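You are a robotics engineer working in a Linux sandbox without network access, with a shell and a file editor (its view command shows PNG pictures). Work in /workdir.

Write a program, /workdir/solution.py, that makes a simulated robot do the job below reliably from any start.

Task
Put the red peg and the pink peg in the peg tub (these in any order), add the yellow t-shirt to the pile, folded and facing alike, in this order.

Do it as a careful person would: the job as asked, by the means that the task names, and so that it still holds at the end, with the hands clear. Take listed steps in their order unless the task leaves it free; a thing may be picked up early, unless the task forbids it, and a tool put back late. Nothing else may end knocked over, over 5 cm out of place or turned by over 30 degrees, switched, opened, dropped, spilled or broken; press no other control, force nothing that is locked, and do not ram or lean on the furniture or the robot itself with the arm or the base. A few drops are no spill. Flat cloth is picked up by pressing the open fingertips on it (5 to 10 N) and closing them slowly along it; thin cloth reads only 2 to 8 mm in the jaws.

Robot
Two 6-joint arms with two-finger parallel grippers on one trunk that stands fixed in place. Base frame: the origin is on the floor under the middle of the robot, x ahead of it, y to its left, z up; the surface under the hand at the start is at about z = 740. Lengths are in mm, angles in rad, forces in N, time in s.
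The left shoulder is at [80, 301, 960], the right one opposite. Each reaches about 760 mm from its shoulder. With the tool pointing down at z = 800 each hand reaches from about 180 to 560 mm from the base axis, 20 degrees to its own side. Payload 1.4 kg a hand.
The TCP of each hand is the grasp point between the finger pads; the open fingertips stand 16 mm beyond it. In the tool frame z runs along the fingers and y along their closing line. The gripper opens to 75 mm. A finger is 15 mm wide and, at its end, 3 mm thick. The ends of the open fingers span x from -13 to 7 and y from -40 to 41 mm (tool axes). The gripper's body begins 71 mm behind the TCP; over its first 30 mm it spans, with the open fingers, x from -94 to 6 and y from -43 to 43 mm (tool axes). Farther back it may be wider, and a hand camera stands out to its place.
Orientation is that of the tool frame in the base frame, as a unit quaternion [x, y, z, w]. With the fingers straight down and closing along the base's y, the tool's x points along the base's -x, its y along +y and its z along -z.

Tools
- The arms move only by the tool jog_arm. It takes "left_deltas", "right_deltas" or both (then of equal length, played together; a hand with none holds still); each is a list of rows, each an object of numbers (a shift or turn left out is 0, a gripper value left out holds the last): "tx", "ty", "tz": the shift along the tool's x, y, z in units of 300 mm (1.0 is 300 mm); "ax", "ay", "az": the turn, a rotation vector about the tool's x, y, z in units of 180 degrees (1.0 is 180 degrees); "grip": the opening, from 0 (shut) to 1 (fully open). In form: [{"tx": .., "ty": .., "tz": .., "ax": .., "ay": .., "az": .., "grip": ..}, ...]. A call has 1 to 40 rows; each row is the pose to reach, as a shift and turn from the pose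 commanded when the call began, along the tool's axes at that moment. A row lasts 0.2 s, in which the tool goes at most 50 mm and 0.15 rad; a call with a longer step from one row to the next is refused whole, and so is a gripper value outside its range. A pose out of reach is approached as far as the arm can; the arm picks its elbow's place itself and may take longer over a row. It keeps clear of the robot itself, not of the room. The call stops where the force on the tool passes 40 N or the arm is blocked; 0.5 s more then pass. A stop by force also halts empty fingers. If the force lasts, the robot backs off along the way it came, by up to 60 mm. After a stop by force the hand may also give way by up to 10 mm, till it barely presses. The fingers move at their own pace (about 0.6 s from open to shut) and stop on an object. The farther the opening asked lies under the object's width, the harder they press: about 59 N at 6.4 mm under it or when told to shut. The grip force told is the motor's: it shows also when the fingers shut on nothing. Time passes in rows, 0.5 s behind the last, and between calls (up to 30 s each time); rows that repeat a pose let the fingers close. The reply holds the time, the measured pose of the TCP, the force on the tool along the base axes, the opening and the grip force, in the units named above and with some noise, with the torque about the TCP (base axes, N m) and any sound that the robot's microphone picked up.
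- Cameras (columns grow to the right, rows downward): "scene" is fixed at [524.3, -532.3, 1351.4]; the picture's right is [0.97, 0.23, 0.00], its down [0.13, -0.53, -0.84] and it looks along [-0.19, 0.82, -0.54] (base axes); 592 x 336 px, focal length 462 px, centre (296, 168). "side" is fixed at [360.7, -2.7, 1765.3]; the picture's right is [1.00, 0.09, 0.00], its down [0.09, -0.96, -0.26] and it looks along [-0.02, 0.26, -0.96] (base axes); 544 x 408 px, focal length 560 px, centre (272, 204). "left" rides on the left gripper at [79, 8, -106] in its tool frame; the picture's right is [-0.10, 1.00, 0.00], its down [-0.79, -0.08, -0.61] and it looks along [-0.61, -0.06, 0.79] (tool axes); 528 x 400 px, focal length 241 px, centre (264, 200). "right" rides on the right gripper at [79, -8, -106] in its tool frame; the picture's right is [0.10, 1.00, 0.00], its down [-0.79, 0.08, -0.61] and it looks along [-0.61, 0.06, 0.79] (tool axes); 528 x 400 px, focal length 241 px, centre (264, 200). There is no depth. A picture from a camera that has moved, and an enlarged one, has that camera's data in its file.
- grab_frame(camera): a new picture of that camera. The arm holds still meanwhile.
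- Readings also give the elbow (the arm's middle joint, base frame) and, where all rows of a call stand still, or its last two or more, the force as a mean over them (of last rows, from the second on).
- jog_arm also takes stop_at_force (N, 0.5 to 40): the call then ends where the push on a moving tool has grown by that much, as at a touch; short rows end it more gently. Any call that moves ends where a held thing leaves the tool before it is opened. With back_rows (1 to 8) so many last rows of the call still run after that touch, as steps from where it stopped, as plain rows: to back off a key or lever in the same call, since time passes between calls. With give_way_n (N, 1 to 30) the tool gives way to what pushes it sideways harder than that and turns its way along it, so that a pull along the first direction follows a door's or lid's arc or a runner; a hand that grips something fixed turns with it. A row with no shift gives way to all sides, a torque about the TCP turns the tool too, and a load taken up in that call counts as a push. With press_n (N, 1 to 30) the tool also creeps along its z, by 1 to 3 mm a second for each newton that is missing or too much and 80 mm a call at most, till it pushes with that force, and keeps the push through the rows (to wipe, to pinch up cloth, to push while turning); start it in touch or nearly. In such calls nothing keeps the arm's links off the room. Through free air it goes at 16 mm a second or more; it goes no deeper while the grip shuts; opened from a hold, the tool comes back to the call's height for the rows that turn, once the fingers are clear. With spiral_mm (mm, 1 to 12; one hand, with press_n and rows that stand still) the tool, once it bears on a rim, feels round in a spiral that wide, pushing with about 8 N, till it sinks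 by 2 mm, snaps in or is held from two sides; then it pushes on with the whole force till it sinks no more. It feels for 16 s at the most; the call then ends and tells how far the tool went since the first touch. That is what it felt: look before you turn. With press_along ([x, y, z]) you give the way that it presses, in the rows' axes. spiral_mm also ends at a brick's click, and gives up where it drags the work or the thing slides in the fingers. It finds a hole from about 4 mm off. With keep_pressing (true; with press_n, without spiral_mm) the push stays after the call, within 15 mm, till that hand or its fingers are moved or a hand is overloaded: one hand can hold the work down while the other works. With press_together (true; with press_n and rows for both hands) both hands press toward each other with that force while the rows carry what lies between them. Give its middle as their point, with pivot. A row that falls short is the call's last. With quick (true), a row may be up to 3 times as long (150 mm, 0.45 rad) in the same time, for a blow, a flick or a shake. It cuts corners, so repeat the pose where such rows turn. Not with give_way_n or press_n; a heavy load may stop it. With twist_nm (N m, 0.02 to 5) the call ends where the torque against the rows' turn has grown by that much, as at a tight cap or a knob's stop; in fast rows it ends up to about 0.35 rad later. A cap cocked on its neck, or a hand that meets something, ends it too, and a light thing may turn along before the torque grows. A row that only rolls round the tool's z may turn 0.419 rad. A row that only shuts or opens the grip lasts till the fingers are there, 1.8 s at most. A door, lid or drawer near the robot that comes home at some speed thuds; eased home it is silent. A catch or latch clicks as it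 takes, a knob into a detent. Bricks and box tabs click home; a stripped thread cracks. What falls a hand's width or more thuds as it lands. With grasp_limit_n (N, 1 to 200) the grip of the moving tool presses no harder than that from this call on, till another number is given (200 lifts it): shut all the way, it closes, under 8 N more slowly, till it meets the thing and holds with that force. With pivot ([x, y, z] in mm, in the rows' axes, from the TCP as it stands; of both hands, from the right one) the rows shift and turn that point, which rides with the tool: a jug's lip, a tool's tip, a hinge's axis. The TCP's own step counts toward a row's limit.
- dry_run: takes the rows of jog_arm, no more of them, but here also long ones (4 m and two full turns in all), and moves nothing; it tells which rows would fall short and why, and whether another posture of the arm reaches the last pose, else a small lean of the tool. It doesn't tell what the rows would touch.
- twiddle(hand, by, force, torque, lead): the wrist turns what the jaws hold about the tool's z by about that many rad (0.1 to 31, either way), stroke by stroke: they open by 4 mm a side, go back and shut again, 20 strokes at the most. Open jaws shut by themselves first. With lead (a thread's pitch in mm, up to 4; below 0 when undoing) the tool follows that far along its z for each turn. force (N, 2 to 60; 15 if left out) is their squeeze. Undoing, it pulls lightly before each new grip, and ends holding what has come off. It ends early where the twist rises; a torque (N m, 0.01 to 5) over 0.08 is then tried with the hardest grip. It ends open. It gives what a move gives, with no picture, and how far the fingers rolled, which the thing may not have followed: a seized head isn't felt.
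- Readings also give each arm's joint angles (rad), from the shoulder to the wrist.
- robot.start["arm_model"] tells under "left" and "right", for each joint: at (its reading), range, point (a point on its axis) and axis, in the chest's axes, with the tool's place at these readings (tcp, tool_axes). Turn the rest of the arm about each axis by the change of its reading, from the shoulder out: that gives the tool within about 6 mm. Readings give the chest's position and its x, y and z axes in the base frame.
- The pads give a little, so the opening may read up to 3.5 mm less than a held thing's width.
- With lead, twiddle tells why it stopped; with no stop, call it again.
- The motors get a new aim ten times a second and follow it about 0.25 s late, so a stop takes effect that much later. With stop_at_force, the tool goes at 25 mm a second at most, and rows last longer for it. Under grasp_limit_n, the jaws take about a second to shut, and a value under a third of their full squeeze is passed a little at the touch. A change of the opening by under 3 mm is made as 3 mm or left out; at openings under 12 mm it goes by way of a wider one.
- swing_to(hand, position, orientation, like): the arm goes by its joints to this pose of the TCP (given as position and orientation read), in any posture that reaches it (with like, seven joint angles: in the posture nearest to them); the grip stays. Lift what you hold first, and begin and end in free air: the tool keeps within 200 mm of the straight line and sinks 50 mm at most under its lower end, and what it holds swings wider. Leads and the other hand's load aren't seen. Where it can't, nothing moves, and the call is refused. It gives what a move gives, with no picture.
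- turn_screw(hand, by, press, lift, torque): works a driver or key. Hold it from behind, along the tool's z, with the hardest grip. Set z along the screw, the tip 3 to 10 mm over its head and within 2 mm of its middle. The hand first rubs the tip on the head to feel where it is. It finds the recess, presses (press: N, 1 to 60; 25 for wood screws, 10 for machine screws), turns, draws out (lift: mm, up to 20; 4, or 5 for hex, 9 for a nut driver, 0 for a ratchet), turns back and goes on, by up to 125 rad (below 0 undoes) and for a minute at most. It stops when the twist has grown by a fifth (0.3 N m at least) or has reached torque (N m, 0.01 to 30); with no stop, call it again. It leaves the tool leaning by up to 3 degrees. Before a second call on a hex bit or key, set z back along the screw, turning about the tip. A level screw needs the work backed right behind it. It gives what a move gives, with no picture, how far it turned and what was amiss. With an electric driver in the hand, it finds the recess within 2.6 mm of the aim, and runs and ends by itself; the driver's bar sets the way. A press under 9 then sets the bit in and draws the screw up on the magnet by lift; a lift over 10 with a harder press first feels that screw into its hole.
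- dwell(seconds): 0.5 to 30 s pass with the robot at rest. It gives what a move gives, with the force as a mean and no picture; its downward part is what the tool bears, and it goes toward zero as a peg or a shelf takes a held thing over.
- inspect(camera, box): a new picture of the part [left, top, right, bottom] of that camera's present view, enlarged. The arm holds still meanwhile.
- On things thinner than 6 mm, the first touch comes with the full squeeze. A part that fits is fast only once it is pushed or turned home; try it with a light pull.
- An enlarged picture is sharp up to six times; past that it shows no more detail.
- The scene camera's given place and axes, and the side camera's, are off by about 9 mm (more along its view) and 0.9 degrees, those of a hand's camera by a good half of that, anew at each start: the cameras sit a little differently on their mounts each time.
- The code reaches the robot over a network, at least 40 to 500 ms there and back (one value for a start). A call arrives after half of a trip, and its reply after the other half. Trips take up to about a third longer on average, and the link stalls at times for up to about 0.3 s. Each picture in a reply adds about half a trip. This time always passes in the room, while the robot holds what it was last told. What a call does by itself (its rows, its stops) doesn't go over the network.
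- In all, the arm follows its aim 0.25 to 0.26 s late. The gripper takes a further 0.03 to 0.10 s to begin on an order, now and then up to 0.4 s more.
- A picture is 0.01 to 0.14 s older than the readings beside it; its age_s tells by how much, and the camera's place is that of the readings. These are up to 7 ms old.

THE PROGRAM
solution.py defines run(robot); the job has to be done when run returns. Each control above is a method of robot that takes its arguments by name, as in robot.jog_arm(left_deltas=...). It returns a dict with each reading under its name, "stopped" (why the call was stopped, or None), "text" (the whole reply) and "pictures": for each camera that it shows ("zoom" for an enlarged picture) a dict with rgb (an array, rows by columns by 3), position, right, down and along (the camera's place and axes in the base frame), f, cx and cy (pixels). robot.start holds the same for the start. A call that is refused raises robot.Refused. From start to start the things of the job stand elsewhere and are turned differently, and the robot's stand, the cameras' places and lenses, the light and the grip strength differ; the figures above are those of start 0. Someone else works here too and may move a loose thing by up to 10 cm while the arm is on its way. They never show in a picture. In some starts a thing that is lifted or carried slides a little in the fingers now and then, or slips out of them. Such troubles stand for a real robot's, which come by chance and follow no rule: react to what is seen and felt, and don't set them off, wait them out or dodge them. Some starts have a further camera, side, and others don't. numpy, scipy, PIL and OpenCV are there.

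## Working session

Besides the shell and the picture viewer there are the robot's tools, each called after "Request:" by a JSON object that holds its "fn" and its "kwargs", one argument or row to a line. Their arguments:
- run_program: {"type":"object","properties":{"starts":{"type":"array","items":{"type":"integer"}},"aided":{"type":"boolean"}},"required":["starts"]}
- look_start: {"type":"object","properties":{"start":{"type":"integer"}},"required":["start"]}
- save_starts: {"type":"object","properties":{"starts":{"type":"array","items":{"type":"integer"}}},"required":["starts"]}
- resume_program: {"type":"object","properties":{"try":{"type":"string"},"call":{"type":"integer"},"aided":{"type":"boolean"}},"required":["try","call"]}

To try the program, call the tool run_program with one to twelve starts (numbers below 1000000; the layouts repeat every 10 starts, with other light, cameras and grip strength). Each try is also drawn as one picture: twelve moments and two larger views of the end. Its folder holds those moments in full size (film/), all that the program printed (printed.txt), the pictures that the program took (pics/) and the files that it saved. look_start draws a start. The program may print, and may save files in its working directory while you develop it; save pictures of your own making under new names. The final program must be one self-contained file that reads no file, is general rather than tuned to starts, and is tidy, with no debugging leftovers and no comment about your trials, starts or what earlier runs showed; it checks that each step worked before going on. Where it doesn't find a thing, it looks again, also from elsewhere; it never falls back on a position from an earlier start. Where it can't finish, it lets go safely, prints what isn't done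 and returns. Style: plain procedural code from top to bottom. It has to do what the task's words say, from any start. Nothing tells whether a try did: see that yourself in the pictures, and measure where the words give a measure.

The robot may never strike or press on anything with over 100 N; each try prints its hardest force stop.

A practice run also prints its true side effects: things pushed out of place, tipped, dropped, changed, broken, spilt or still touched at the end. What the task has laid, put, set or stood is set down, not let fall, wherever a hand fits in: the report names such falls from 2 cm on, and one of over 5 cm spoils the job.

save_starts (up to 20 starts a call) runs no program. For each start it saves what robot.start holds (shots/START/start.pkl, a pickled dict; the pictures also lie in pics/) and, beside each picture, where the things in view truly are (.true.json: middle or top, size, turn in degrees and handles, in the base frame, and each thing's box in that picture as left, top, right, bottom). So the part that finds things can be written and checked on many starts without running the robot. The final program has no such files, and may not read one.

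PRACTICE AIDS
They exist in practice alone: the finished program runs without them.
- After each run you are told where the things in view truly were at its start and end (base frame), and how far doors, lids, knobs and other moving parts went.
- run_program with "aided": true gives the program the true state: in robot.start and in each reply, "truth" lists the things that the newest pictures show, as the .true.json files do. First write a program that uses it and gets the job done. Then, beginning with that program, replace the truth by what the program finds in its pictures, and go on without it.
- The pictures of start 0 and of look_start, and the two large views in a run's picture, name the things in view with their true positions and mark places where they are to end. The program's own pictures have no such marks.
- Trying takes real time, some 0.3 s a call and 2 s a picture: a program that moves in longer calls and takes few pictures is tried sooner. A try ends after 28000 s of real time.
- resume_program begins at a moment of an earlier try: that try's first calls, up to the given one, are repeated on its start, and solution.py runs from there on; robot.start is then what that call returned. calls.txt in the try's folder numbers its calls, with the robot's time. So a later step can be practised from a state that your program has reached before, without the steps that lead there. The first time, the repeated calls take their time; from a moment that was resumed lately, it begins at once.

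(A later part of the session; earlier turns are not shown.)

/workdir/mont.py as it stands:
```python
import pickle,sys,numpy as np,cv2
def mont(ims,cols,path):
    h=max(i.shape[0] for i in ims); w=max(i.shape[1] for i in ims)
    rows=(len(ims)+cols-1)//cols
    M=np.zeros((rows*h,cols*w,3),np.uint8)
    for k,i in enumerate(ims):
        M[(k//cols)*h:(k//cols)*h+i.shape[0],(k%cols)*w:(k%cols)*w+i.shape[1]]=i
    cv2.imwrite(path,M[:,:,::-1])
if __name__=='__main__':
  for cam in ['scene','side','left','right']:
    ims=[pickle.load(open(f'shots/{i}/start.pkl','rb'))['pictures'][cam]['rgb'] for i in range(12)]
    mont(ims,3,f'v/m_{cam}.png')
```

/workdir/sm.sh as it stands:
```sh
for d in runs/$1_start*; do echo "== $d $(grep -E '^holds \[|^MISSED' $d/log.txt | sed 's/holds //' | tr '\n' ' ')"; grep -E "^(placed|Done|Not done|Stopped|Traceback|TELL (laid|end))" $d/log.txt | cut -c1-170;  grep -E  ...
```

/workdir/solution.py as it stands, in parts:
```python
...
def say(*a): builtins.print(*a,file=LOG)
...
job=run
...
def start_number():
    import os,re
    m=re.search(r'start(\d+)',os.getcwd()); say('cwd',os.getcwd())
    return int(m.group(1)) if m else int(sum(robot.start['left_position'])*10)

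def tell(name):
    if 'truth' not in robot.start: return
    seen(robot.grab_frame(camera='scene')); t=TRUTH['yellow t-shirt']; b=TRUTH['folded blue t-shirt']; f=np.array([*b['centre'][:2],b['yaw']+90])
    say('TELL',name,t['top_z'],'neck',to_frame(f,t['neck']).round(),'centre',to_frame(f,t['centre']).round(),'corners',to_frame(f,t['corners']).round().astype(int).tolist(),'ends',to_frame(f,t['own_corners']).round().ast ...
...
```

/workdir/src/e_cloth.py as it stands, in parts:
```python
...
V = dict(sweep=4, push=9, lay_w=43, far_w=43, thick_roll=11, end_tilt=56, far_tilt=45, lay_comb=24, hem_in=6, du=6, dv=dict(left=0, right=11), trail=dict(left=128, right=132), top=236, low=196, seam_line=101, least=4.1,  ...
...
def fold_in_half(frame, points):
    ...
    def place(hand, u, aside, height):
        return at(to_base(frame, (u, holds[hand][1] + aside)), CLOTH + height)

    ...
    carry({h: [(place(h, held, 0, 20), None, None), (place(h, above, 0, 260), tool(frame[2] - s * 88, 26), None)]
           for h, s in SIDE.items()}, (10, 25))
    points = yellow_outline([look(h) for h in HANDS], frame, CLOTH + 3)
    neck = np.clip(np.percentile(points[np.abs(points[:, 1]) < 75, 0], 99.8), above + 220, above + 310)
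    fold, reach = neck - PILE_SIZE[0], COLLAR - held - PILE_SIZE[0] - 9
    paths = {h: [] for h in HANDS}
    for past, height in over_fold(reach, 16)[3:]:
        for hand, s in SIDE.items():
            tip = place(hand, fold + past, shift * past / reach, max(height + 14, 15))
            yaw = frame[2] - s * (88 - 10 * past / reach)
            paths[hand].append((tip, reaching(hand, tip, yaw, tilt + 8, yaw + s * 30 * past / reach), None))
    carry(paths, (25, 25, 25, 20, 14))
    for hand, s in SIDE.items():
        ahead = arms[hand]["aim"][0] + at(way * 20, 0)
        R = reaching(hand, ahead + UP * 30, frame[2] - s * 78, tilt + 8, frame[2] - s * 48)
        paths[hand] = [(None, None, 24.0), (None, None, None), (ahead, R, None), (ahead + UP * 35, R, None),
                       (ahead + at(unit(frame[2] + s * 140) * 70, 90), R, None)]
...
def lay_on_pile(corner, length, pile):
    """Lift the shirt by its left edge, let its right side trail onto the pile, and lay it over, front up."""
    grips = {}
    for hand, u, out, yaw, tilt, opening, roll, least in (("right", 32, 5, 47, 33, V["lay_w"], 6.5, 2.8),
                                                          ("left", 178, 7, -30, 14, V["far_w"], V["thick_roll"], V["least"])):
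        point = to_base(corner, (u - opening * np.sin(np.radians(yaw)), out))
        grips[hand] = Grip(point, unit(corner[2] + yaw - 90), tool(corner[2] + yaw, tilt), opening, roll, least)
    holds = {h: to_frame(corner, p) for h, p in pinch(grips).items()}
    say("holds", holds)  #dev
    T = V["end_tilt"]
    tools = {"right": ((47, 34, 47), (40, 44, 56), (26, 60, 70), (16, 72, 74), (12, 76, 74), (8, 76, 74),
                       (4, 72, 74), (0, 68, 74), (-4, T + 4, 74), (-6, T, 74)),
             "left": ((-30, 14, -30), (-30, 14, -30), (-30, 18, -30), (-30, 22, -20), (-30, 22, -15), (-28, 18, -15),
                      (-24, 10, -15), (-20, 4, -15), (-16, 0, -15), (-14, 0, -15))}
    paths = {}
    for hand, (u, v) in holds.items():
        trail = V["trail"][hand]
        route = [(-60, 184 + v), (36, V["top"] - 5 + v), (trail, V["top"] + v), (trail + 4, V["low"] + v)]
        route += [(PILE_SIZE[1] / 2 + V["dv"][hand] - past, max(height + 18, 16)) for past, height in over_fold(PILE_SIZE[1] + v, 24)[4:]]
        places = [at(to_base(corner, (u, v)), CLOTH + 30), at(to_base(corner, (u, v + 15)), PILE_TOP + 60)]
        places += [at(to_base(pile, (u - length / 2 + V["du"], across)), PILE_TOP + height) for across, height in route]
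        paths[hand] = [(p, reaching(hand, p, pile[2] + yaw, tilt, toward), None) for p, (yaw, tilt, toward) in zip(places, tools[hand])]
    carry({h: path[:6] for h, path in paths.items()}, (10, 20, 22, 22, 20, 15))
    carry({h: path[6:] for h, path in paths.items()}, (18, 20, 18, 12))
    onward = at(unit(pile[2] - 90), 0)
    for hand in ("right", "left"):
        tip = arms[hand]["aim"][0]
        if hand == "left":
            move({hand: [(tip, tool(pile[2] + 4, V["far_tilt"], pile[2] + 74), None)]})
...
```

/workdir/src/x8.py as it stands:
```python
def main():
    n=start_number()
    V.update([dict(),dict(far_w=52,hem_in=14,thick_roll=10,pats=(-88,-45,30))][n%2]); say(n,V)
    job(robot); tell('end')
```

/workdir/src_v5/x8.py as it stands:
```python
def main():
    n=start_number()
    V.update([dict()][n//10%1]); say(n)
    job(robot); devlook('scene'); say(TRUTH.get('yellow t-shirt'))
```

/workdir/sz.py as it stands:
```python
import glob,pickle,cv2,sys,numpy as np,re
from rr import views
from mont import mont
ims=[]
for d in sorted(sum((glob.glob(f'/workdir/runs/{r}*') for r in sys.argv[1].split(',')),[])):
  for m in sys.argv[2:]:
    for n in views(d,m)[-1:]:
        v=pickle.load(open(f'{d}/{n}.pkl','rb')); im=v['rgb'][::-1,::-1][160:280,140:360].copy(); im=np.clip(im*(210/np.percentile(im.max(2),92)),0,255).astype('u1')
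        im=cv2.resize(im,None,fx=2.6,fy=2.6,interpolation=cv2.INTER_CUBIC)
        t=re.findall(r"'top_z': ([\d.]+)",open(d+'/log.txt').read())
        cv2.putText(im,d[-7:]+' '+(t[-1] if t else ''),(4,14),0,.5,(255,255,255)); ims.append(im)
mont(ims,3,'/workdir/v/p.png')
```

View /workdir/v/p1.png

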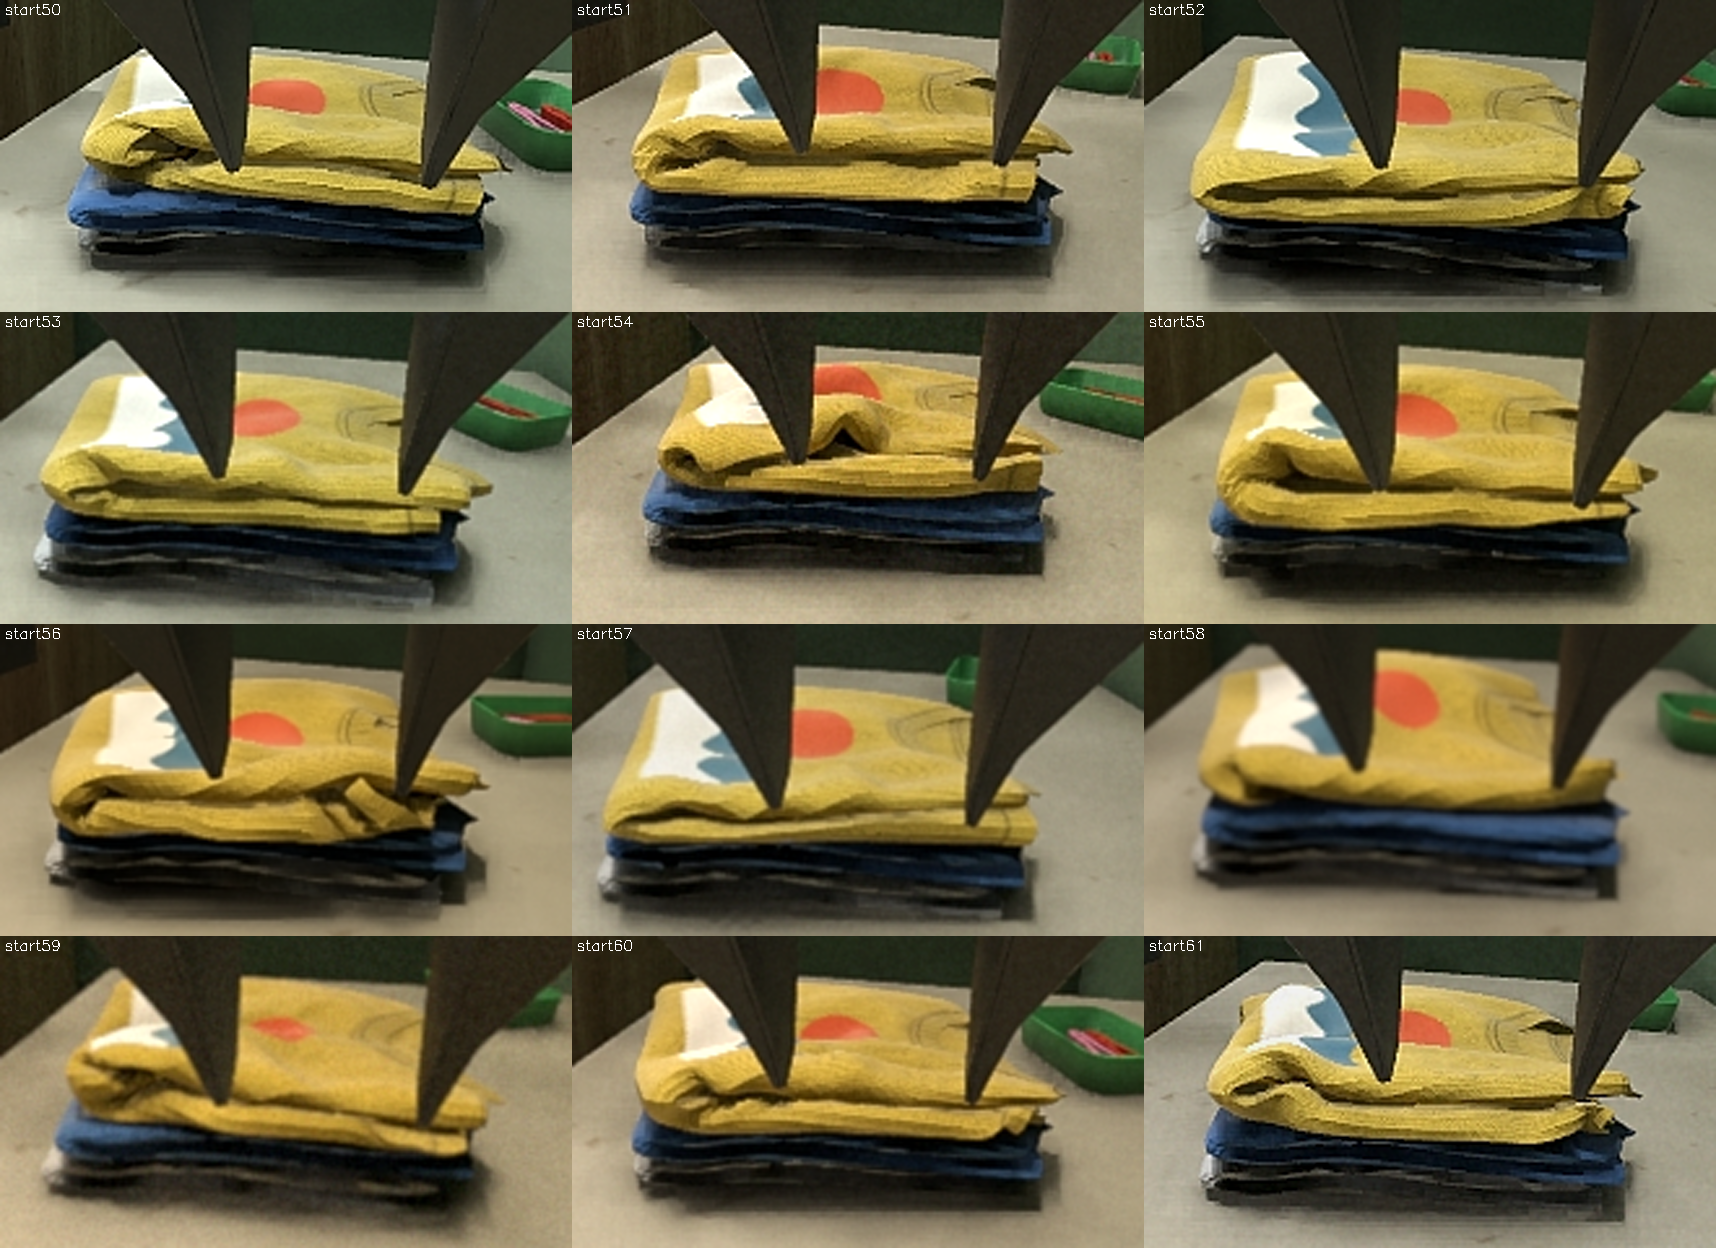

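```bash
cd /workdir && python3 - <<'EOF'
p='src/e_cloth.py'; s=open(p).read()
import re
s=re.sub(r"V = dict\(.*\)  #dev","V = dict(sweep=4, push=9, lay_w=43, far_w=52, thick_roll=10, end_tilt=56, far_tilt=45, lay_comb=24, hem_in=14, du=dict(left=9, right=9), dv=dict(left=-6, right=5), trail=dict(left=122, right=128), top=236, low=196, seam_line=101, least=4.6, pats=(-88, -45, 30), skew=0, far_u=178)  #dev",s)
s=s.replace('u - length / 2 + V["du"]','u - length / 2 + V["du"][hand]')
s=s.replace('("left", 178, 7,','("left", V["far_u"], 7,')
s=s.replace("tip = place(hand, fold + past, shift * past / reach, max(height + 14, 15))","tip = place(hand, fold + past * (1 - s * V[\"skew\"] / reach), shift * past / reach, max(height + 14, 15))")
open(p,'w').write(s)
open('src/x8.py','w').write('''def main():
    n=start_number()
    V.update([dict(),dict(skew=7,far_u=174,du=dict(left=11,right=6))][(n+1)%2]); say(n,V)
    job(robot); tell('end')
''')
EOF
./mk.sh x8.py; grep -n "skew" solution.py | cut -c1-170
```

```text
827:V = dict(sweep=4, push=9, lay_w=43, far_w=52, thick_roll=10, end_tilt=56, far_tilt=45, lay_comb=24, hem_in=14, du=dict(left=9, right=9), dv=dict(left=-6, right=5), tr
1068:            tip = place(hand, fold + past * (1 - s * V["skew"] / reach), shift * past / reach, max(height + 14, 15))
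1318:    V.update([dict(),dict(skew=7,far_u=174,du=dict(left=11,right=6))][(n+1)%2]); say(n,V)
```

Request:
{"fn": "run_program", "kwargs": {
  "starts": [62,63,64,65,66,67,68,69,70,71,76,78],
  "aided": true
}}

```text
start 62: the program ran to its end; ended at 379 s after 196 calls; force stops 0; side effects: none; picture: runs/032_start62/film.png
truly, at the start (base frame, mm): red peg middle [305.0, 283.0, 748.0], turned 0.0 degrees; peg tub middle [717.0, 515.0, 757.0], turned -89.0 degrees; pink peg middle [313.0, 244.0, 748.0], turned -3.0 degrees; yellow t-shirt middle [491.0, 50.0, 742.0], its own corners (two of the hem, then the upper outer ends) [[259.0, -117.0, 742.0], [260.0, 216.0, 742.0], [606.0, 302.0, 743.0], [606.0, -203.0, 743.0]], the middle of its top edge [694.0, 50.0, 742.0], 100% lying open; folded blue t-shirt middle [401.0, 462.0, 771.0], turned -86.0 degrees; folded white t-shirt middle [402.0, 468.0, 750.0], turned -89.0 degrees; side panel middle [285.0, -345.0, 768.0], turned -90.0 degrees; side panel middle [337.0, -345.0, 768.0], turned -90.0 degrees; green roof middle [425.0, -341.0, 750.0], turned -90.0 degrees
truly, at the end (base frame, mm): red peg middle [719.0, 519.0, 752.0], turned 107.0 degrees; peg tub middle [706.0, 513.0, 757.0], turned -86.0 degrees; pink peg middle [702.0, 512.0, 752.0], turned 98.0 degrees; yellow t-shirt middle [389.0, 453.0, 793.0], its own corners (two of the hem, then the upper outer ends) [[488.0, 506.0, 783.0], [465.0, 399.0, 793.0], [418.0, 511.0, 807.0], [406.0, 532.0, 808.0]], the middle of its top edge [503.0, 469.0, 783.0], 28% lying open; side panel middle [285.0, -345.0, 768.0], turned -90.0 degrees; side panel middle [337.0, -345.0, 768.0], turned -90.0 degrees; folded blue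 t-shirt middle [399.0, 456.0, 771.0], turned -84.0 degrees; folded white t-shirt middle [401.0, 461.0, 750.0], turned -85.0 degrees; long bench middle [295.0, -500.0, 749.0], turned -90.0 degrees; green roof middle [425.0, -341.0, 750.0], turned -90.0 degrees; long bench middle [295.0, -615.0, 749.0], turned -90.0 degrees; floor board middle [548.0, -445.0, 779.0], turned -90.0 degrees; driver seat middle [295.0, -710.0, 757.0], turned -90.0 degrees

start 63: the program ran to its end; ended at 391 s after 201 calls; force stops 0; side effects: none; picture: runs/032_start63/film.png
truly, at the start (base frame, mm): red peg middle [311.0, 307.0, 748.0], turned 2.0 degrees; peg tub middle [644.0, 447.0, 757.0], turned 120.0 degrees; pink peg middle [416.0, 334.0, 748.0], turned -7.0 degrees; yellow t-shirt middle [491.0, 100.0, 742.0], its own corners (two of the hem, then the upper outer ends) [[260.0, -67.0, 742.0], [260.0, 266.0, 742.0], [606.0, 352.0, 743.0], [606.0, -152.0, 743.0]], the middle of its top edge [694.0, 100.0, 742.0], 100% lying open; folded blue t-shirt middle [384.0, 492.0, 771.0], turned -82.0 degrees; folded white t-shirt middle [384.0, 500.0, 750.0], turned -84.0 degrees; side panel middle [285.0, -295.0, 768.0], turned -90.0 degrees; side panel middle [337.0, -295.0, 768.0], turned -90.0 degrees; green roof middle [425.0, -291.0, 750.0], turned -90.0 degrees
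truly, at the end (base frame, mm): red peg middle [661.0, 458.0, 752.0], turned 121.0 degrees; peg tub middle [645.0, 447.0, 757.0], turned 121.0 degrees; pink peg middle [639.0, 445.0, 752.0], turned 118.0 degrees; yellow t-shirt middle [370.0, 476.0, 793.0], its own corners (two of the hem, then the upper outer ends) [[446.0, 510.0, 783.0], [463.0, 448.0, 795.0], [394.0, 528.0, 804.0], [378.0, 566.0, 803.0]], the middle of its top edge [480.0, 491.0, 787.0], 29% lying open; side panel middle [285.0, -295.0, 768.0], turned -90.0 degrees; side panel middle [337.0, -295.0, 768.0], turned -90.0 degrees; long bench middle [295.0, -450.0, 749.0], turned -90.0 degrees; folded blue t-shirt middle [383.0, 487.0, 771.0], turned -80.0 degrees; folded white t-shirt middle [384.0, 489.0, 750.0], turned -79.0 degrees; green roof middle [425.0, -291.0, 750.0], turned -90.0 degrees; long bench middle [295.0, -565.0, 749.0], turned -90.0 degrees; floor board middle [548.0, -395.0, 779.0], turned -90.0 degrees; driver seat middle [295.0, -660.0, 757.0], turned -90.0 degrees; windscreen frame middle [295.0, -715.0, 768.0], turned -90.0 degrees

start 64: the program ran to its end; ended at 402 s after 189 calls; force stops 0; side effects: none; picture: runs/032_start64/film.png
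truly, at the start (base frame, mm): red peg middle [295.0, 330.0, 748.0], turned 8.0 degrees; peg tub middle [663.0, 443.0, 757.0], turned 142.0 degrees; pink peg middle [411.0, 286.0, 748.0], turned -7.0 degrees; yellow t-shirt middle [491.0, 100.0, 742.0], its own corners (two of the hem, then the upper outer ends) [[259.0, -67.0, 742.0], [260.0, 266.0, 742.0], [606.0, 352.0, 743.0], [606.0, -153.0, 743.0]], the middle of its top edge [694.0, 100.0, 742.0], 100% lying open; folded blue t-shirt middle [403.0, 480.0, 771.0], turned -81.0 degrees; folded white t-shirt middle [403.0, 489.0, 750.0], turned -84.0 degrees; side panel middle [285.0, -295.0, 768.0], turned -90.0 degrees; side panel middle [337.0, -295.0, 768.0], turned -90.0 degrees; green roof middle [425.0, -291.0, 750.0], turned -90.0 degrees
truly, at the end (base frame, mm): red peg middle [676.0, 458.0, 752.0], turned -35.0 degrees; peg tub middle [666.0, 444.0, 757.0], turned 141.0 degrees; pink peg middle [654.0, 440.0, 753.0], turned -31.0 degrees; yellow t-shirt middle [393.0, 482.0, 794.0], its own corners (two of the hem, then the upper outer ends) [[485.0, 511.0, 784.0], [476.0, 450.0, 792.0], [421.0, 538.0, 801.0], [407.0, 559.0, 791.0]], the middle of its top edge [502.0, 506.0, 787.0], 27% lying open; side panel middle [285.0, -295.0, 768.0], turned -90.0 degrees; side panel middle [337.0, -295.0, 768.0], turned -90.0 degrees; long bench middle [295.0, -450.0, 749.0], turned -90.0 degrees; folded blue t-shirt middle [404.0, 473.0, 771.0], turned -79.0 degrees; folded white t-shirt middle [405.0, 478.0, 750.0], turned -80.0 degrees; green roof middle [425.0, -291.0, 750.0], turned -90.0 degrees; long bench middle [295.0, -565.0, 749.0], turned -90.0 degrees; driver seat middle [295.0, -660.0,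 757.0], turned -90.0 degrees; floor board middle [548.0, -395.0, 779.0], turned -90.0 degrees; windscreen frame middle [295.0, -715.0, 768.0], turned -90.0 degrees

start 65: the program ran to its end; ended at 411 s after 205 calls; force stops 0; side effects: none; picture: runs/032_start65/film.png
truly, at the start (base frame, mm): red peg middle [303.0, 308.0, 748.0], turned 7.0 degrees; peg tub middle [664.0, 557.0, 757.0], turned -90.0 degrees; pink peg middle [409.0, 339.0, 748.0], turned 17.0 degrees; yellow t-shirt middle [491.0, 100.0, 742.0], its own corners (two of the hem, then the upper outer ends) [[259.0, -67.0, 742.0], [260.0, 266.0, 742.0], [606.0, 352.0, 743.0], [606.0, -153.0, 743.0]], the middle of its top edge [694.0, 100.0, 742.0], 100% lying open; folded blue t-shirt middle [373.0, 487.0, 771.0], turned -89.0 degrees; folded white t-shirt middle [371.0, 490.0, 750.0], turned -91.0 degrees; side panel middle [285.0, -295.0, 768.0], turned -90.0 degrees; side panel middle [337.0, -295.0, 768.0], turned -90.0 degrees; green roof middle [425.0, -291.0, 750.0], turned -90.0 degrees
truly, at the end (base frame, mm): red peg middle [676.0, 561.0, 752.0], turned 90.0 degrees; peg tub middle [658.0, 555.0, 757.0], turned -88.0 degrees; pink peg middle [636.0, 557.0, 753.0], turned 98.0 degrees; yellow t-shirt middle [363.0, 485.0, 793.0], its own corners (two of the hem, then the upper outer ends) [[468.0, 539.0, 783.0], [465.0, 463.0, 792.0], [398.0, 532.0, 801.0], [376.0, 571.0, 800.0]], the middle of its top edge [472.0, 499.0, 789.0], 28% lying open; side panel middle [285.0, -295.0, 768.0], turned -90.0 degrees; side panel middle [337.0, -295.0, 768.0], turned -90.0 degrees; long bench middle [295.0, -450.0, 749.0], turned -90.0 degrees; folded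 blue t-shirt middle [371.0, 481.0, 771.0], turned -87.0 degrees; folded white t-shirt middle [372.0, 485.0, 750.0], turned -88.0 degrees; green roof middle [425.0, -291.0, 750.0], turned -90.0 degrees; long bench middle [295.0, -565.0, 749.0], turned -90.0 degrees; floor board middle [548.0, -395.0, 779.0], turned -90.0 degrees; driver seat middle [295.0, -660.0, 757.0], turned -90.0 degrees; windscreen frame middle [295.0, -715.0, 768.0], turned -90.0 degrees

start 66: the program ran to its end; ended at 396 s after 194 calls; force stops 0; side effects: none; picture: runs/032_start66/film.png
truly, at the start (base frame, mm): red peg middle [276.0, 341.0, 748.0], turned -11.0 degrees; peg tub middle [609.0, 493.0, 757.0], turned -164.0 degrees; pink peg middle [375.0, 341.0, 748.0], turned 0.0 degrees; yellow t-shirt middle [441.0, 150.0, 742.0], its own corners (two of the hem, then the upper outer ends) [[210.0, -17.0, 742.0], [210.0, 316.0, 742.0], [556.0, 402.0, 743.0], [556.0, -103.0, 743.0]], the middle of its top edge [644.0, 150.0, 742.0], 100% lying open; side panel middle [287.0, -245.0, 768.0], turned -90.0 degrees; side panel middle [235.0, -245.0, 768.0], turned -90.0 degrees; folded blue t-shirt middle [351.0, 541.0, 771.0], turned -90.0 degrees; green roof middle [375.0, -241.0, 750.0], turned -90.0 degrees; folded white t-shirt middle [349.0, 543.0, 750.0], turned -93.0 degrees
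truly, at the end (base frame, mm): red peg middle [608.0, 511.0, 752.0], turned 13.0 degrees; peg tub middle [612.0, 493.0, 757.0], turned -164.0 degrees; pink peg middle [608.0, 486.0, 752.0], turned 29.0 degrees; yellow t-shirt middle [342.0, 547.0, 793.0], its own corners (two of the hem, then the upper outer ends) [[423.0, 556.0, 784.0], [417.0, 486.0, 794.0], [381.0, 601.0, 803.0], [373.0, 631.0, 796.0]], the middle of its top edge [457.0, 552.0, 783.0], 28% lying open; long bench middle [245.0, -400.0, 749.0], turned -90.0 degrees; side panel middle [287.0, -245.0, 768.0], turned -90.0 degrees; side panel middle [235.0, -245.0, 768.0], turned -90.0 degrees; folded blue t-shirt middle [355.0, 533.0, 771.0], turned -88.0 degrees; long bench middle [245.0, -515.0, 749.0], turned -90.0 degrees; green roof middle [375.0, -241.0, 750.0], turned -90.0 degrees; folded white t-shirt middle [356.0, 537.0, 750.0], turned -88.0 degrees; floor board middle [498.0, -345.0, 779.0], turned -90.0 degrees; driver seat middle [245.0, -610.0, 757.0], turned -90.0 degrees; windscreen frame middle [245.0, -665.0, 768.0], turned -90.0 degrees; leaflet middle [643.0, -510.0, 873.0], turned -90.0 degrees

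start 67: the program ran to its end; ended at 392 s after 190 calls; force stops 0; side effects: none; picture: runs/032_start67/film.png
truly, at the start (base frame, mm): red peg middle [326.0, 288.0, 748.0], turned -3.0 degrees; peg tub middle [620.0, 589.0, 757.0], turned 71.0 degrees; pink peg middle [446.0, 307.0, 748.0], turned 21.0 degrees; yellow t-shirt middle [491.0, 100.0, 742.0], its own corners (two of the hem, then the upper outer ends) [[259.0, -67.0, 742.0], [260.0, 266.0, 742.0], [606.0, 352.0, 743.0], [606.0, -153.0, 743.0]], the middle of its top edge [694.0, 100.0, 742.0], 100% lying open; folded blue t-shirt middle [386.0, 492.0, 771.0], turned -81.0 degrees; folded white t-shirt middle [385.0, 501.0, 750.0], turned -83.0 degrees; side panel middle [285.0, -295.0, 768.0], turned -90.0 degrees; side panel middle [337.0, -295.0, 768.0], turned -90.0 degrees; green roof middle [425.0, -291.0, 750.0], turned -90.0 degrees
truly, at the end (base frame, mm): red peg middle [633.0, 586.0, 752.0], turned 66.0 degrees; peg tub middle [615.0, 586.0, 757.0], turned 71.0 degrees; pink peg middle [609.0, 586.0, 752.0], turned 63.0 degrees; yellow t-shirt middle [379.0, 490.0, 793.0], its own corners (two of the hem, then the upper outer ends) [[469.0, 514.0, 783.0], [473.0, 456.0, 794.0], [402.0, 547.0, 804.0], [392.0, 575.0, 800.0]], the middle of its top edge [489.0, 514.0, 786.0], 27% lying open; side panel middle [285.0, -295.0, 768.0], turned -90.0 degrees; side panel middle [337.0, -295.0, 768.0], turned -90.0 degrees; long bench middle [295.0, -450.0, 749.0], turned -90.0 degrees; folded blue t-shirt middle [388.0, 487.0, 771.0], turned -79.0 degrees; folded white t-shirt middle [387.0, 493.0, 750.0], turned -79.0 degrees; green roof middle [425.0,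 -291.0, 750.0], turned -90.0 degrees; long bench middle [295.0, -565.0, 749.0], turned -90.0 degrees; floor board middle [548.0, -395.0, 779.0], turned -90.0 degrees; driver seat middle [295.0, -660.0, 757.0], turned -90.0 degrees; windscreen frame middle [295.0, -715.0, 768.0], turned -90.0 degrees

start 68: the program ran to its end; ended at 417 s after 200 calls; force stops 0; side effects: none; picture: runs/032_start68/film.png
truly, at the start (base frame, mm): red peg middle [283.0, 376.0, 748.0], turned -16.0 degrees; peg tub middle [704.0, 443.0, 757.0], turned -6.0 degrees; pink peg middle [418.0, 365.0, 748.0], turned 5.0 degrees; yellow t-shirt middle [491.0, 150.0, 742.0], its own corners (two of the hem, then the upper outer ends) [[260.0, -17.0, 742.0], [260.0, 316.0, 742.0], [606.0, 402.0, 743.0], [606.0, -103.0, 743.0]], the middle of its top edge [694.0, 150.0, 742.0], 100% lying open; folded blue t-shirt middle [397.0, 542.0, 771.0], turned -76.0 degrees; folded white t-shirt middle [396.0, 551.0, 750.0], turned -78.0 degrees; side panel middle [285.0, -245.0, 768.0], turned -90.0 degrees; side panel middle [337.0, -245.0, 768.0], turned -90.0 degrees; green roof middle [425.0, -241.0, 750.0], turned -90.0 degrees
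truly, at the end (base frame, mm): red peg middle [713.0, 455.0, 752.0], turned -34.0 degrees; peg tub middle [709.0, 446.0, 757.0], turned -7.0 degrees; pink peg middle [698.0, 443.0, 752.0], turned -27.0 degrees; yellow t-shirt middle [395.0, 526.0, 792.0], its own corners (two of the hem, then the upper outer ends) [[479.0, 578.0, 783.0], [488.0, 503.0, 795.0], [416.0, 580.0, 805.0], [394.0, 617.0, 798.0]], the middle of its top edge [503.0, 558.0, 784.0], 29% lying open; long bench middle [295.0, -400.0, 749.0], turned -90.0 degrees; side panel middle [285.0, -245.0, 768.0], turned -90.0 degrees; side panel middle [337.0, -245.0, 768.0], turned -90.0 degrees; long bench middle [295.0, -515.0, 749.0], turned -90.0 degrees; green roof middle [425.0, -241.0, 750.0], turned -90.0 degrees; folded blue t-shirt middle [403.0, 543.0, 771.0], turned -76.0 degrees; folded white t-shirt middle [405.0, 538.0, 750.0], turned -74.0 degrees; driver seat middle [295.0, -610.0, 757.0], turned -90.0 degrees; floor board middle [548.0, -346.0, 779.0], turned -90.0 degrees; windscreen frame middle [295.0, -665.0, 768.0], turned -90.0 degrees

start 69: the program ran to its end; ended at 419 s after 201 calls; force stops 0; side effects: none; picture: runs/032_start69/film.png
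truly, at the start (base frame, mm): red peg middle [277.0, 243.0, 748.0], turned -9.0 degrees; peg tub middle [656.0, 547.0, 757.0], turned 112.0 degrees; pink peg middle [338.0, 290.0, 748.0], turned 0.0 degrees; yellow t-shirt middle [491.0, 50.0, 742.0], its own corners (two of the hem, then the upper outer ends) [[259.0, -117.0, 742.0], [260.0, 216.0, 742.0], [606.0, 302.0, 743.0], [606.0, -203.0, 743.0]], the middle of its top edge [694.0, 50.0, 742.0], 100% lying open; folded blue t-shirt middle [391.0, 433.0, 771.0], turned -82.0 degrees; folded white t-shirt middle [391.0, 441.0, 750.0], turned -85.0 degrees; side panel middle [285.0, -345.0, 768.0], turned -90.0 degrees; side panel middle [337.0, -345.0, 768.0], turned -90.0 degrees; green roof middle [425.0, -341.0, 750.0], turned -90.0 degrees
truly, at the end (base frame, mm): red peg middle [666.0, 559.0, 752.0], turned 113.0 degrees; peg tub middle [655.0, 547.0, 757.0], turned 113.0 degrees; pink peg middle [647.0, 549.0, 752.0], turned 108.0 degrees; yellow t-shirt middle [375.0, 422.0, 792.0], its own corners (two of the hem, then the upper outer ends) [[466.0, 483.0, 783.0], [480.0, 405.0, 797.0], [390.0, 482.0, 805.0], [376.0, 503.0, 802.0]], the middle of its top edge [483.0, 447.0, 790.0], 28% lying open; side panel middle [285.0, -345.0, 768.0], turned -90.0 degrees; side panel middle [337.0, -345.0, 768.0], turned -90.0 degrees; folded blue t-shirt middle [387.0, 433.0, 771.0], turned -80.0 degrees; folded white t-shirt middle [390.0, 433.0, 750.0], turned -81.0 degrees; long bench middle [295.0, -500.0, 749.0], turned -90.0 degrees; green roof middle [425.0, -341.0, 750.0], turned -90.0 degrees; long bench middle [295.0, -615.0, 749.0], turned -90.0 degrees; floor board middle [548.0, -445.0, 779.0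], turned -90.0 degrees; driver seat middle [295.0, -710.0, 757.0], turned -90.0 degrees

start 70: the program ran to its end; ended at 395 s after 188 calls; force stops 0; side effects: none; picture: runs/032_start70/film.png
truly, at the start (base frame, mm): red peg middle [286.0, 262.0, 748.0], turned -32.0 degrees; peg tub middle [622.0, 402.0, 757.0], turned -75.0 degrees; pink peg middle [454.0, 266.0, 748.0], turned -16.0 degrees; yellow t-shirt middle [491.0, 50.0, 742.0], its own corners (two of the hem, then the upper outer ends) [[259.0, -117.0, 742.0], [260.0, 216.0, 742.0], [606.0, 302.0, 743.0], [606.0, -203.0, 743.0]], the middle of its top edge [694.0, 50.0, 742.0], 100% lying open; folded blue t-shirt middle [376.0, 452.0, 771.0], turned -88.0 degrees; folded white t-shirt middle [374.0, 456.0, 750.0], turned -91.0 degrees; side panel middle [285.0, -345.0, 768.0], turned -90.0 degrees; side panel middle [337.0, -345.0, 768.0], turned -90.0 degrees; green roof middle [425.0, -341.0, 750.0], turned -90.0 degrees
truly, at the end (base frame, mm): red peg middle [637.0, 411.0, 752.0], turned 102.0 degrees; peg tub middle [622.0, 403.0, 757.0], turned -74.0 degrees; pink peg middle [608.0, 403.0, 752.0], turned 105.0 degrees; yellow t-shirt middle [364.0, 462.0, 793.0], its own corners (two of the hem, then the upper outer ends) [[459.0, 489.0, 783.0], [469.0, 435.0, 790.0], [405.0, 516.0, 797.0], [380.0, 543.0, 794.0]], the middle of its top edge [476.0, 476.0, 787.0], 28% lying open; side panel middle [285.0, -345.0, 768.0], turned -90.0 degrees; side panel middle [337.0, -345.0, 768.0], turned -90.0 degrees; folded blue t-shirt middle [381.0, 448.0, 771.0], turned -86.0 degrees; folded white t-shirt middle [382.0, 451.0, 750.0], turned -87.0 degrees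; long bench middle [295.0, -500.0, 749.0], turned -90.0 degrees; green roof middle [425.0, -341.0, 750.0], turned -90.0 degrees; long bench middle [295.0, -615.0, 749.0], turned -90.0 degrees; floor board middle [548.0, -445.0, 779.0], turned -90.0 degrees; driver seat middle [295.0, -710.0, 757.0], turned -90.0 degrees

start 71: the program ran to its end; ended at 440 s after 202 calls; force stops 0; side effects: none; picture: runs/032_start71/film.png
truly, at the start (base frame, mm): red peg middle [249.0, 363.0, 748.0], turned 19.0 degrees; peg tub middle [612.0, 552.0, 757.0], turned 76.0 degrees; pink peg middle [387.0, 326.0, 748.0], turned 36.0 degrees; yellow t-shirt middle [441.0, 100.0, 742.0], its own corners (two of the hem, then the upper outer ends) [[209.0, -67.0, 742.0], [210.0, 266.0, 742.0], [556.0, 352.0, 743.0], [556.0, -153.0, 743.0]], the middle of its top edge [644.0, 100.0, 742.0], 100% lying open; folded blue t-shirt middle [378.0, 548.0, 771.0], turned -101.0 degrees; folded white t-shirt middle [376.0, 548.0, 750.0], turned -104.0 degrees; side panel middle [287.0, -295.0, 768.0], turned -90.0 degrees; side panel middle [235.0, -295.0, 768.0], turned -90.0 degrees; green roof middle [375.0, -291.0, 750.0], turned -90.0 degrees
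truly, at the end (base frame, mm): red peg middle [638.0, 553.0, 752.0], turned 83.0 degrees; peg tub middle [619.0, 555.0, 757.0], turned 77.0 degrees; pink peg middle [614.0, 556.0, 752.0], turned 72.0 degrees; yellow t-shirt middle [360.0, 543.0, 793.0], its own corners (two of the hem, then the upper outer ends) [[455.0, 564.0, 783.0], [438.0, 487.0, 793.0], [403.0, 586.0, 803.0], [398.0, 626.0, 800.0]], the middle of its top edge [472.0, 536.0, 788.0], 28% lying open; side panel middle [287.0, -295.0, 768.0], turned -90.0 degrees; side panel middle [235.0, -295.0, 768.0], turned -90.0 degrees; long bench middle [245.0, -450.0, 749.0], turned -90.0 degrees; green roof middle [375.0, -291.0, 750.0], turned -90.0 degrees; folded blue t-shirt middle [370.0, 549.0, 771.0], turned -97.0 degrees; folded white t-shirt middle [368.0, 543.0, 750.0], turned -93.0 degrees; long bench middle [245.0, -565.0, 749.0], turned -90.0 degrees; floor board middle [498.0, -395.0, 779.0], turned -90.0 degrees; driver seat middle [245.0, -660.0, 757.0], turned -90.0 degrees; windscreen frame middle [245.0, -715.0, 768.0], turned -90.0 degrees; leaflet middle [643.0, -560.0, 873.0], turned -90.0 degrees

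start 76: the program ran to its end; ended at 400 s after 197 calls; force stops 0; side effects: none; picture: runs/032_start76/film.png
truly, at the start (base frame, mm): red peg middle [276.0, 341.0, 748.0], turned -11.0 degrees; peg tub middle [609.0, 493.0, 757.0], turned -164.0 degrees; pink peg middle [375.0, 341.0, 748.0], turned 0.0 degrees; yellow t-shirt middle [441.0, 150.0, 742.0], its own corners (two of the hem, then the upper outer ends) [[210.0, -17.0, 742.0], [210.0, 316.0, 742.0], [556.0, 402.0, 743.0], [556.0, -103.0, 743.0]], the middle of its top edge [644.0, 150.0, 742.0], 100% lying open; folded blue t-shirt middle [351.0, 541.0, 771.0], turned -90.0 degrees; folded white t-shirt middle [349.0, 543.0, 750.0], turned -93.0 degrees; side panel middle [287.0, -245.0, 768.0], turned -90.0 degrees; side panel middle [235.0, -245.0, 768.0], turned -90.0 degrees; green roof middle [375.0, -241.0, 750.0], turned -90.0 degrees
truly, at the end (base frame, mm): red peg middle [606.0, 511.0, 752.0], turned 14.0 degrees; peg tub middle [610.0, 493.0, 757.0], turned -164.0 degrees; pink peg middle [608.0, 488.0, 753.0], turned 16.0 degrees; yellow t-shirt middle [329.0, 529.0, 792.0], its own corners (two of the hem, then the upper outer ends) [[408.0, 541.0, 783.0], [409.0, 462.0, 790.0], [371.0, 583.0, 803.0], [351.0, 600.0, 807.0]], the middle of its top edge [448.0, 534.0, 783.0], 29% lying open; long bench middle [245.0, -400.0, 749.0], turned -90.0 degrees; side panel middle [287.0, -245.0, 768.0], turned -90.0 degrees; side panel middle [235.0, -245.0, 768.0], turned -90.0 degrees; long bench middle [245.0, -515.0, 749.0], turned -90.0 degrees; folded blue t-shirt middle [351.0, 535.0, 771.0], turned -90.0 degrees; green roof middle [375.0, -241.0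, 750.0], turned -90.0 degrees; folded white t-shirt middle [353.0, 535.0, 750.0], turned -88.0 degrees; floor board middle [498.0, -345.0, 779.0], turned -90.0 degrees; driver seat middle [245.0, -610.0, 757.0], turned -90.0 degrees; windscreen frame middle [245.0, -665.0, 768.0], turned -90.0 degrees; leaflet middle [643.0, -510.0, 873.0], turned -90.0 degrees

start 78: the program ran to its end; ended at 422 s after 218 calls; force stops 0; side effects: none; picture: runs/032_start78/film.png
truly, at the start (base frame, mm): red peg middle [283.0, 376.0, 748.0], turned -16.0 degrees; peg tub middle [704.0, 443.0, 757.0], turned -6.0 degrees; pink peg middle [418.0, 365.0, 748.0], turned 5.0 degrees; yellow t-shirt middle [491.0, 150.0, 742.0], its own corners (two of the hem, then the upper outer ends) [[260.0, -17.0, 742.0], [260.0, 316.0, 742.0], [606.0, 402.0, 743.0], [606.0, -103.0, 743.0]], the middle of its top edge [694.0, 150.0, 742.0], 100% lying open; folded blue t-shirt middle [397.0, 542.0, 771.0], turned -76.0 degrees; folded white t-shirt middle [396.0, 551.0, 750.0], turned -78.0 degrees; side panel middle [285.0, -245.0, 768.0], turned -90.0 degrees; side panel middle [337.0, -245.0, 768.0], turned -90.0 degrees; green roof middle [425.0, -241.0, 750.0], turned -90.0 degrees
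truly, at the end (base frame, mm): red peg middle [717.0, 455.0, 752.0], turned -37.0 degrees; peg tub middle [713.0, 446.0, 757.0], turned -7.0 degrees; pink peg middle [700.0, 440.0, 752.0], turned -31.0 degrees; yellow t-shirt middle [391.0, 529.0, 793.0], its own corners (two of the hem, then the upper outer ends) [[476.0, 596.0, 783.0], [487.0, 498.0, 792.0], [408.0, 589.0, 802.0], [389.0, 616.0, 804.0]], the middle of its top edge [496.0, 560.0, 789.0], 27% lying open; long bench middle [295.0, -400.0, 749.0], turned -90.0 degrees; side panel middle [285.0, -245.0, 768.0], turned -90.0 degrees; side panel middle [337.0, -245.0, 768.0], turned -90.0 degrees; long bench middle [295.0, -515.0, 749.0], turned -90.0 degrees; folded blue t-shirt middle [400.0, 536.0, 771.0], turned -74.0 degrees; green roof middle [425.0, -241.0, 750.0], turned -90.0 degrees; folded white t-shirt middle [400.0, 537.0, 750.0], turned -74.0 degrees; driver seat middle [295.0, -610.0, 757.0], turned -90.0 degrees; floor board middle [548.0, -345.0, 779.0], turned -90.0 degrees; windscreen frame middle [295.0, -665.0, 768.0], turned -90.0 degrees
```

```bash
cd /workdir; sed -i 's/TELL (laid|end)/TELL end/' sm.sh; sh sm.sh 032; python3 sz.py 032 sideview; cp v/p.png v/p1.png; python3 rr.py 6 1.15 -165,165,-160,160,797 032 placed
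```

```text
== runs/032_start62 MISSED ['left'] [0.0, 2.5] [2.1, 2.5] [1.8, 3.0] [3.7, 2.1] [8.3, 6.7] 
placed [ 1. -8. -6. -4.]
Done.
TELL end 816.0 neck [105.   2.] centre [-10.  -2.] corners [[-106, -93], [78, -105], [95, 91], [-115, 77]] ends [[94, 40], [60, -64], [25, 53], [15, 75]] 0.28
== runs/032_start63 [1.6, 1.6] [2.6, 2.9] [3.2, 2.6] MISSED ['left'] [3.5, 6.1] [6.1, 6.1] 
placed [ -8. -16. -19.  -9.]
Done.
TELL end 816.0 neck [ 96. -13.] centre [-15.  -9.] corners [[-95, -112], [96, -102], [73, 92], [-127, 75]] ends [[66, 12], [72, -52], [18, 38], [9, 79]] 0.29
== runs/032_start64 [1.8, 2.1] [2.6, 2.6] [3.9, 2.6] [5.5, 6.0] 
placed [ 3. -8.  2. -3.]
Done.
TELL end 812.0 neck [102.  14.] centre [-9. 11.] corners [[-92, -86], [90, -80], [93, 102], [-116, 93]] ends [[87, 22], [66, -36], [29, 61], [19, 84]] 0.27
== runs/032_start65 MISSED ['left'] [0.0, 2.4] [3.7, 2.4] [2.6, 2.9] [2.9, 2.0] MISSED ['left'] [4.6, 4.6] [7.0, 4.6] 
placed [ 8. -7. -6.  2.]
Done.
TELL end 814.0 neck [102.  13.] centre [-8.  4.] corners [[-93, -98], [89, -97], [89, 102], [-115, 76]] ends [[100, 53], [93, -23], [30, 50], [10, 90]] 0.28
== runs/032_start66 [2.6, 2.3] [2.6, 2.9] [2.9, 2.3] [7.8, 3.8] 
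placed [ -4. -11.   3.  -2.]
Done.
TELL end 815.0 neck [103.  15.] centre [-13.  14.] corners [[-102, -78], [94, -75], [93, 105], [-125, 95]] ends [[69, 21], [60, -49], [28, 67], [21, 97]] 0.28
== runs/032_start67 [3.1, 2.3] [2.2, 2.3] [3.1, 2.2] [5.0, 7.4] 
placed [ 6. -5.  1. -4.]
Done.
TELL end 814.0 neck [104.   7.] centre [-8.  5.] corners [[-95, -95], [88, -94], [95, 96], [-114, 85]] ends [[85, 11], [78, -47], [25, 56], [21, 86]] 0.27
== runs/032_start68 [2.3, 1.9] [2.3, 3.4] [3.4, 1.9] [4.9, 6.5] 
placed [ -2.  -9. -19. -13.]
Done.
TELL end 811.0 neck [101. -10.] centre [-12. -15.] corners [[-92, -120], [97, -99], [82, 87], [-123, 69]] ends [[82, 16], [73, -59], [22, 33], [9, 74]] 0.29
== runs/032_start69 [1.9, 2.2] [3.1, 1.9] [2.9, 3.4] [3.6, 3.4] [8.6, 6.7] 
placed [ -3. -11. -13. -10.]
Done.
TELL end 816.0 neck [97. -3.] centre [-14.  -9.] corners [[-96, -111], [89, -113], [88, 81], [-117, 73]] ends [[86, 36], [87, -44], [11, 48], [1, 71]] 0.28
== runs/032_start70 [1.8, 1.8] [2.4, 2.8] [3.5, 2.4] [5.2, 3.1] 
placed [ -4. -12.   4.   2.]
Done.
TELL end 816.0 neck [97. 21.] centre [-16.  15.] corners [[-108, -71], [79, -86], [88, 102], [-125, 98]] ends [[81, 35], [87, -19], [29, 66], [6, 95]] 0.28
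== runs/032_start71 [2.0, 2.3] [2.0, 2.3] [2.7, 2.7] MISSED ['left'] [4.3, 7.0] [7.0, 7.0] 
placed [ 0. -9. -8. -7.]
Done.
TELL end 815.0 neck [103.  -0.] centre [-9. -7.] corners [[100, -97], [85, 89], [-123, 69], [-86, -110]] ends [[83, 25], [75, -53], [28, 41], [18, 80]] 0.28
== runs/032_start76 [1.9, 2.4] [2.9, 1.9] [2.9, 2.6] [5.0, 6.0] 
placed [-15. -15.  -6.  -8.]
Done.
TELL end 814.0 neck [97. -1.] centre [-22.  -6.] corners [[-100, -111], [94, -94], [80, 87], [-138, 67]] ends [[57, 6], [58, -73], [20, 48], [0, 65]] 0.29
== runs/032_start78 [1.7, 2.0] [3.0, 2.3] [3.6, 2.6] MISSED ['left'] [4.3, 4.3] [6.9, 4.3] 
placed [  3. -12.  -3.  -3.]
Done.
TELL end 815.0 neck [99. -3.] centre [-11.  -4.] corners [[-98, -89], [83, -101], [81, 95], [-119, 71]] ends [[90, 37], [73, -61], [22, 49], [11, 80]] 0.27
12
```

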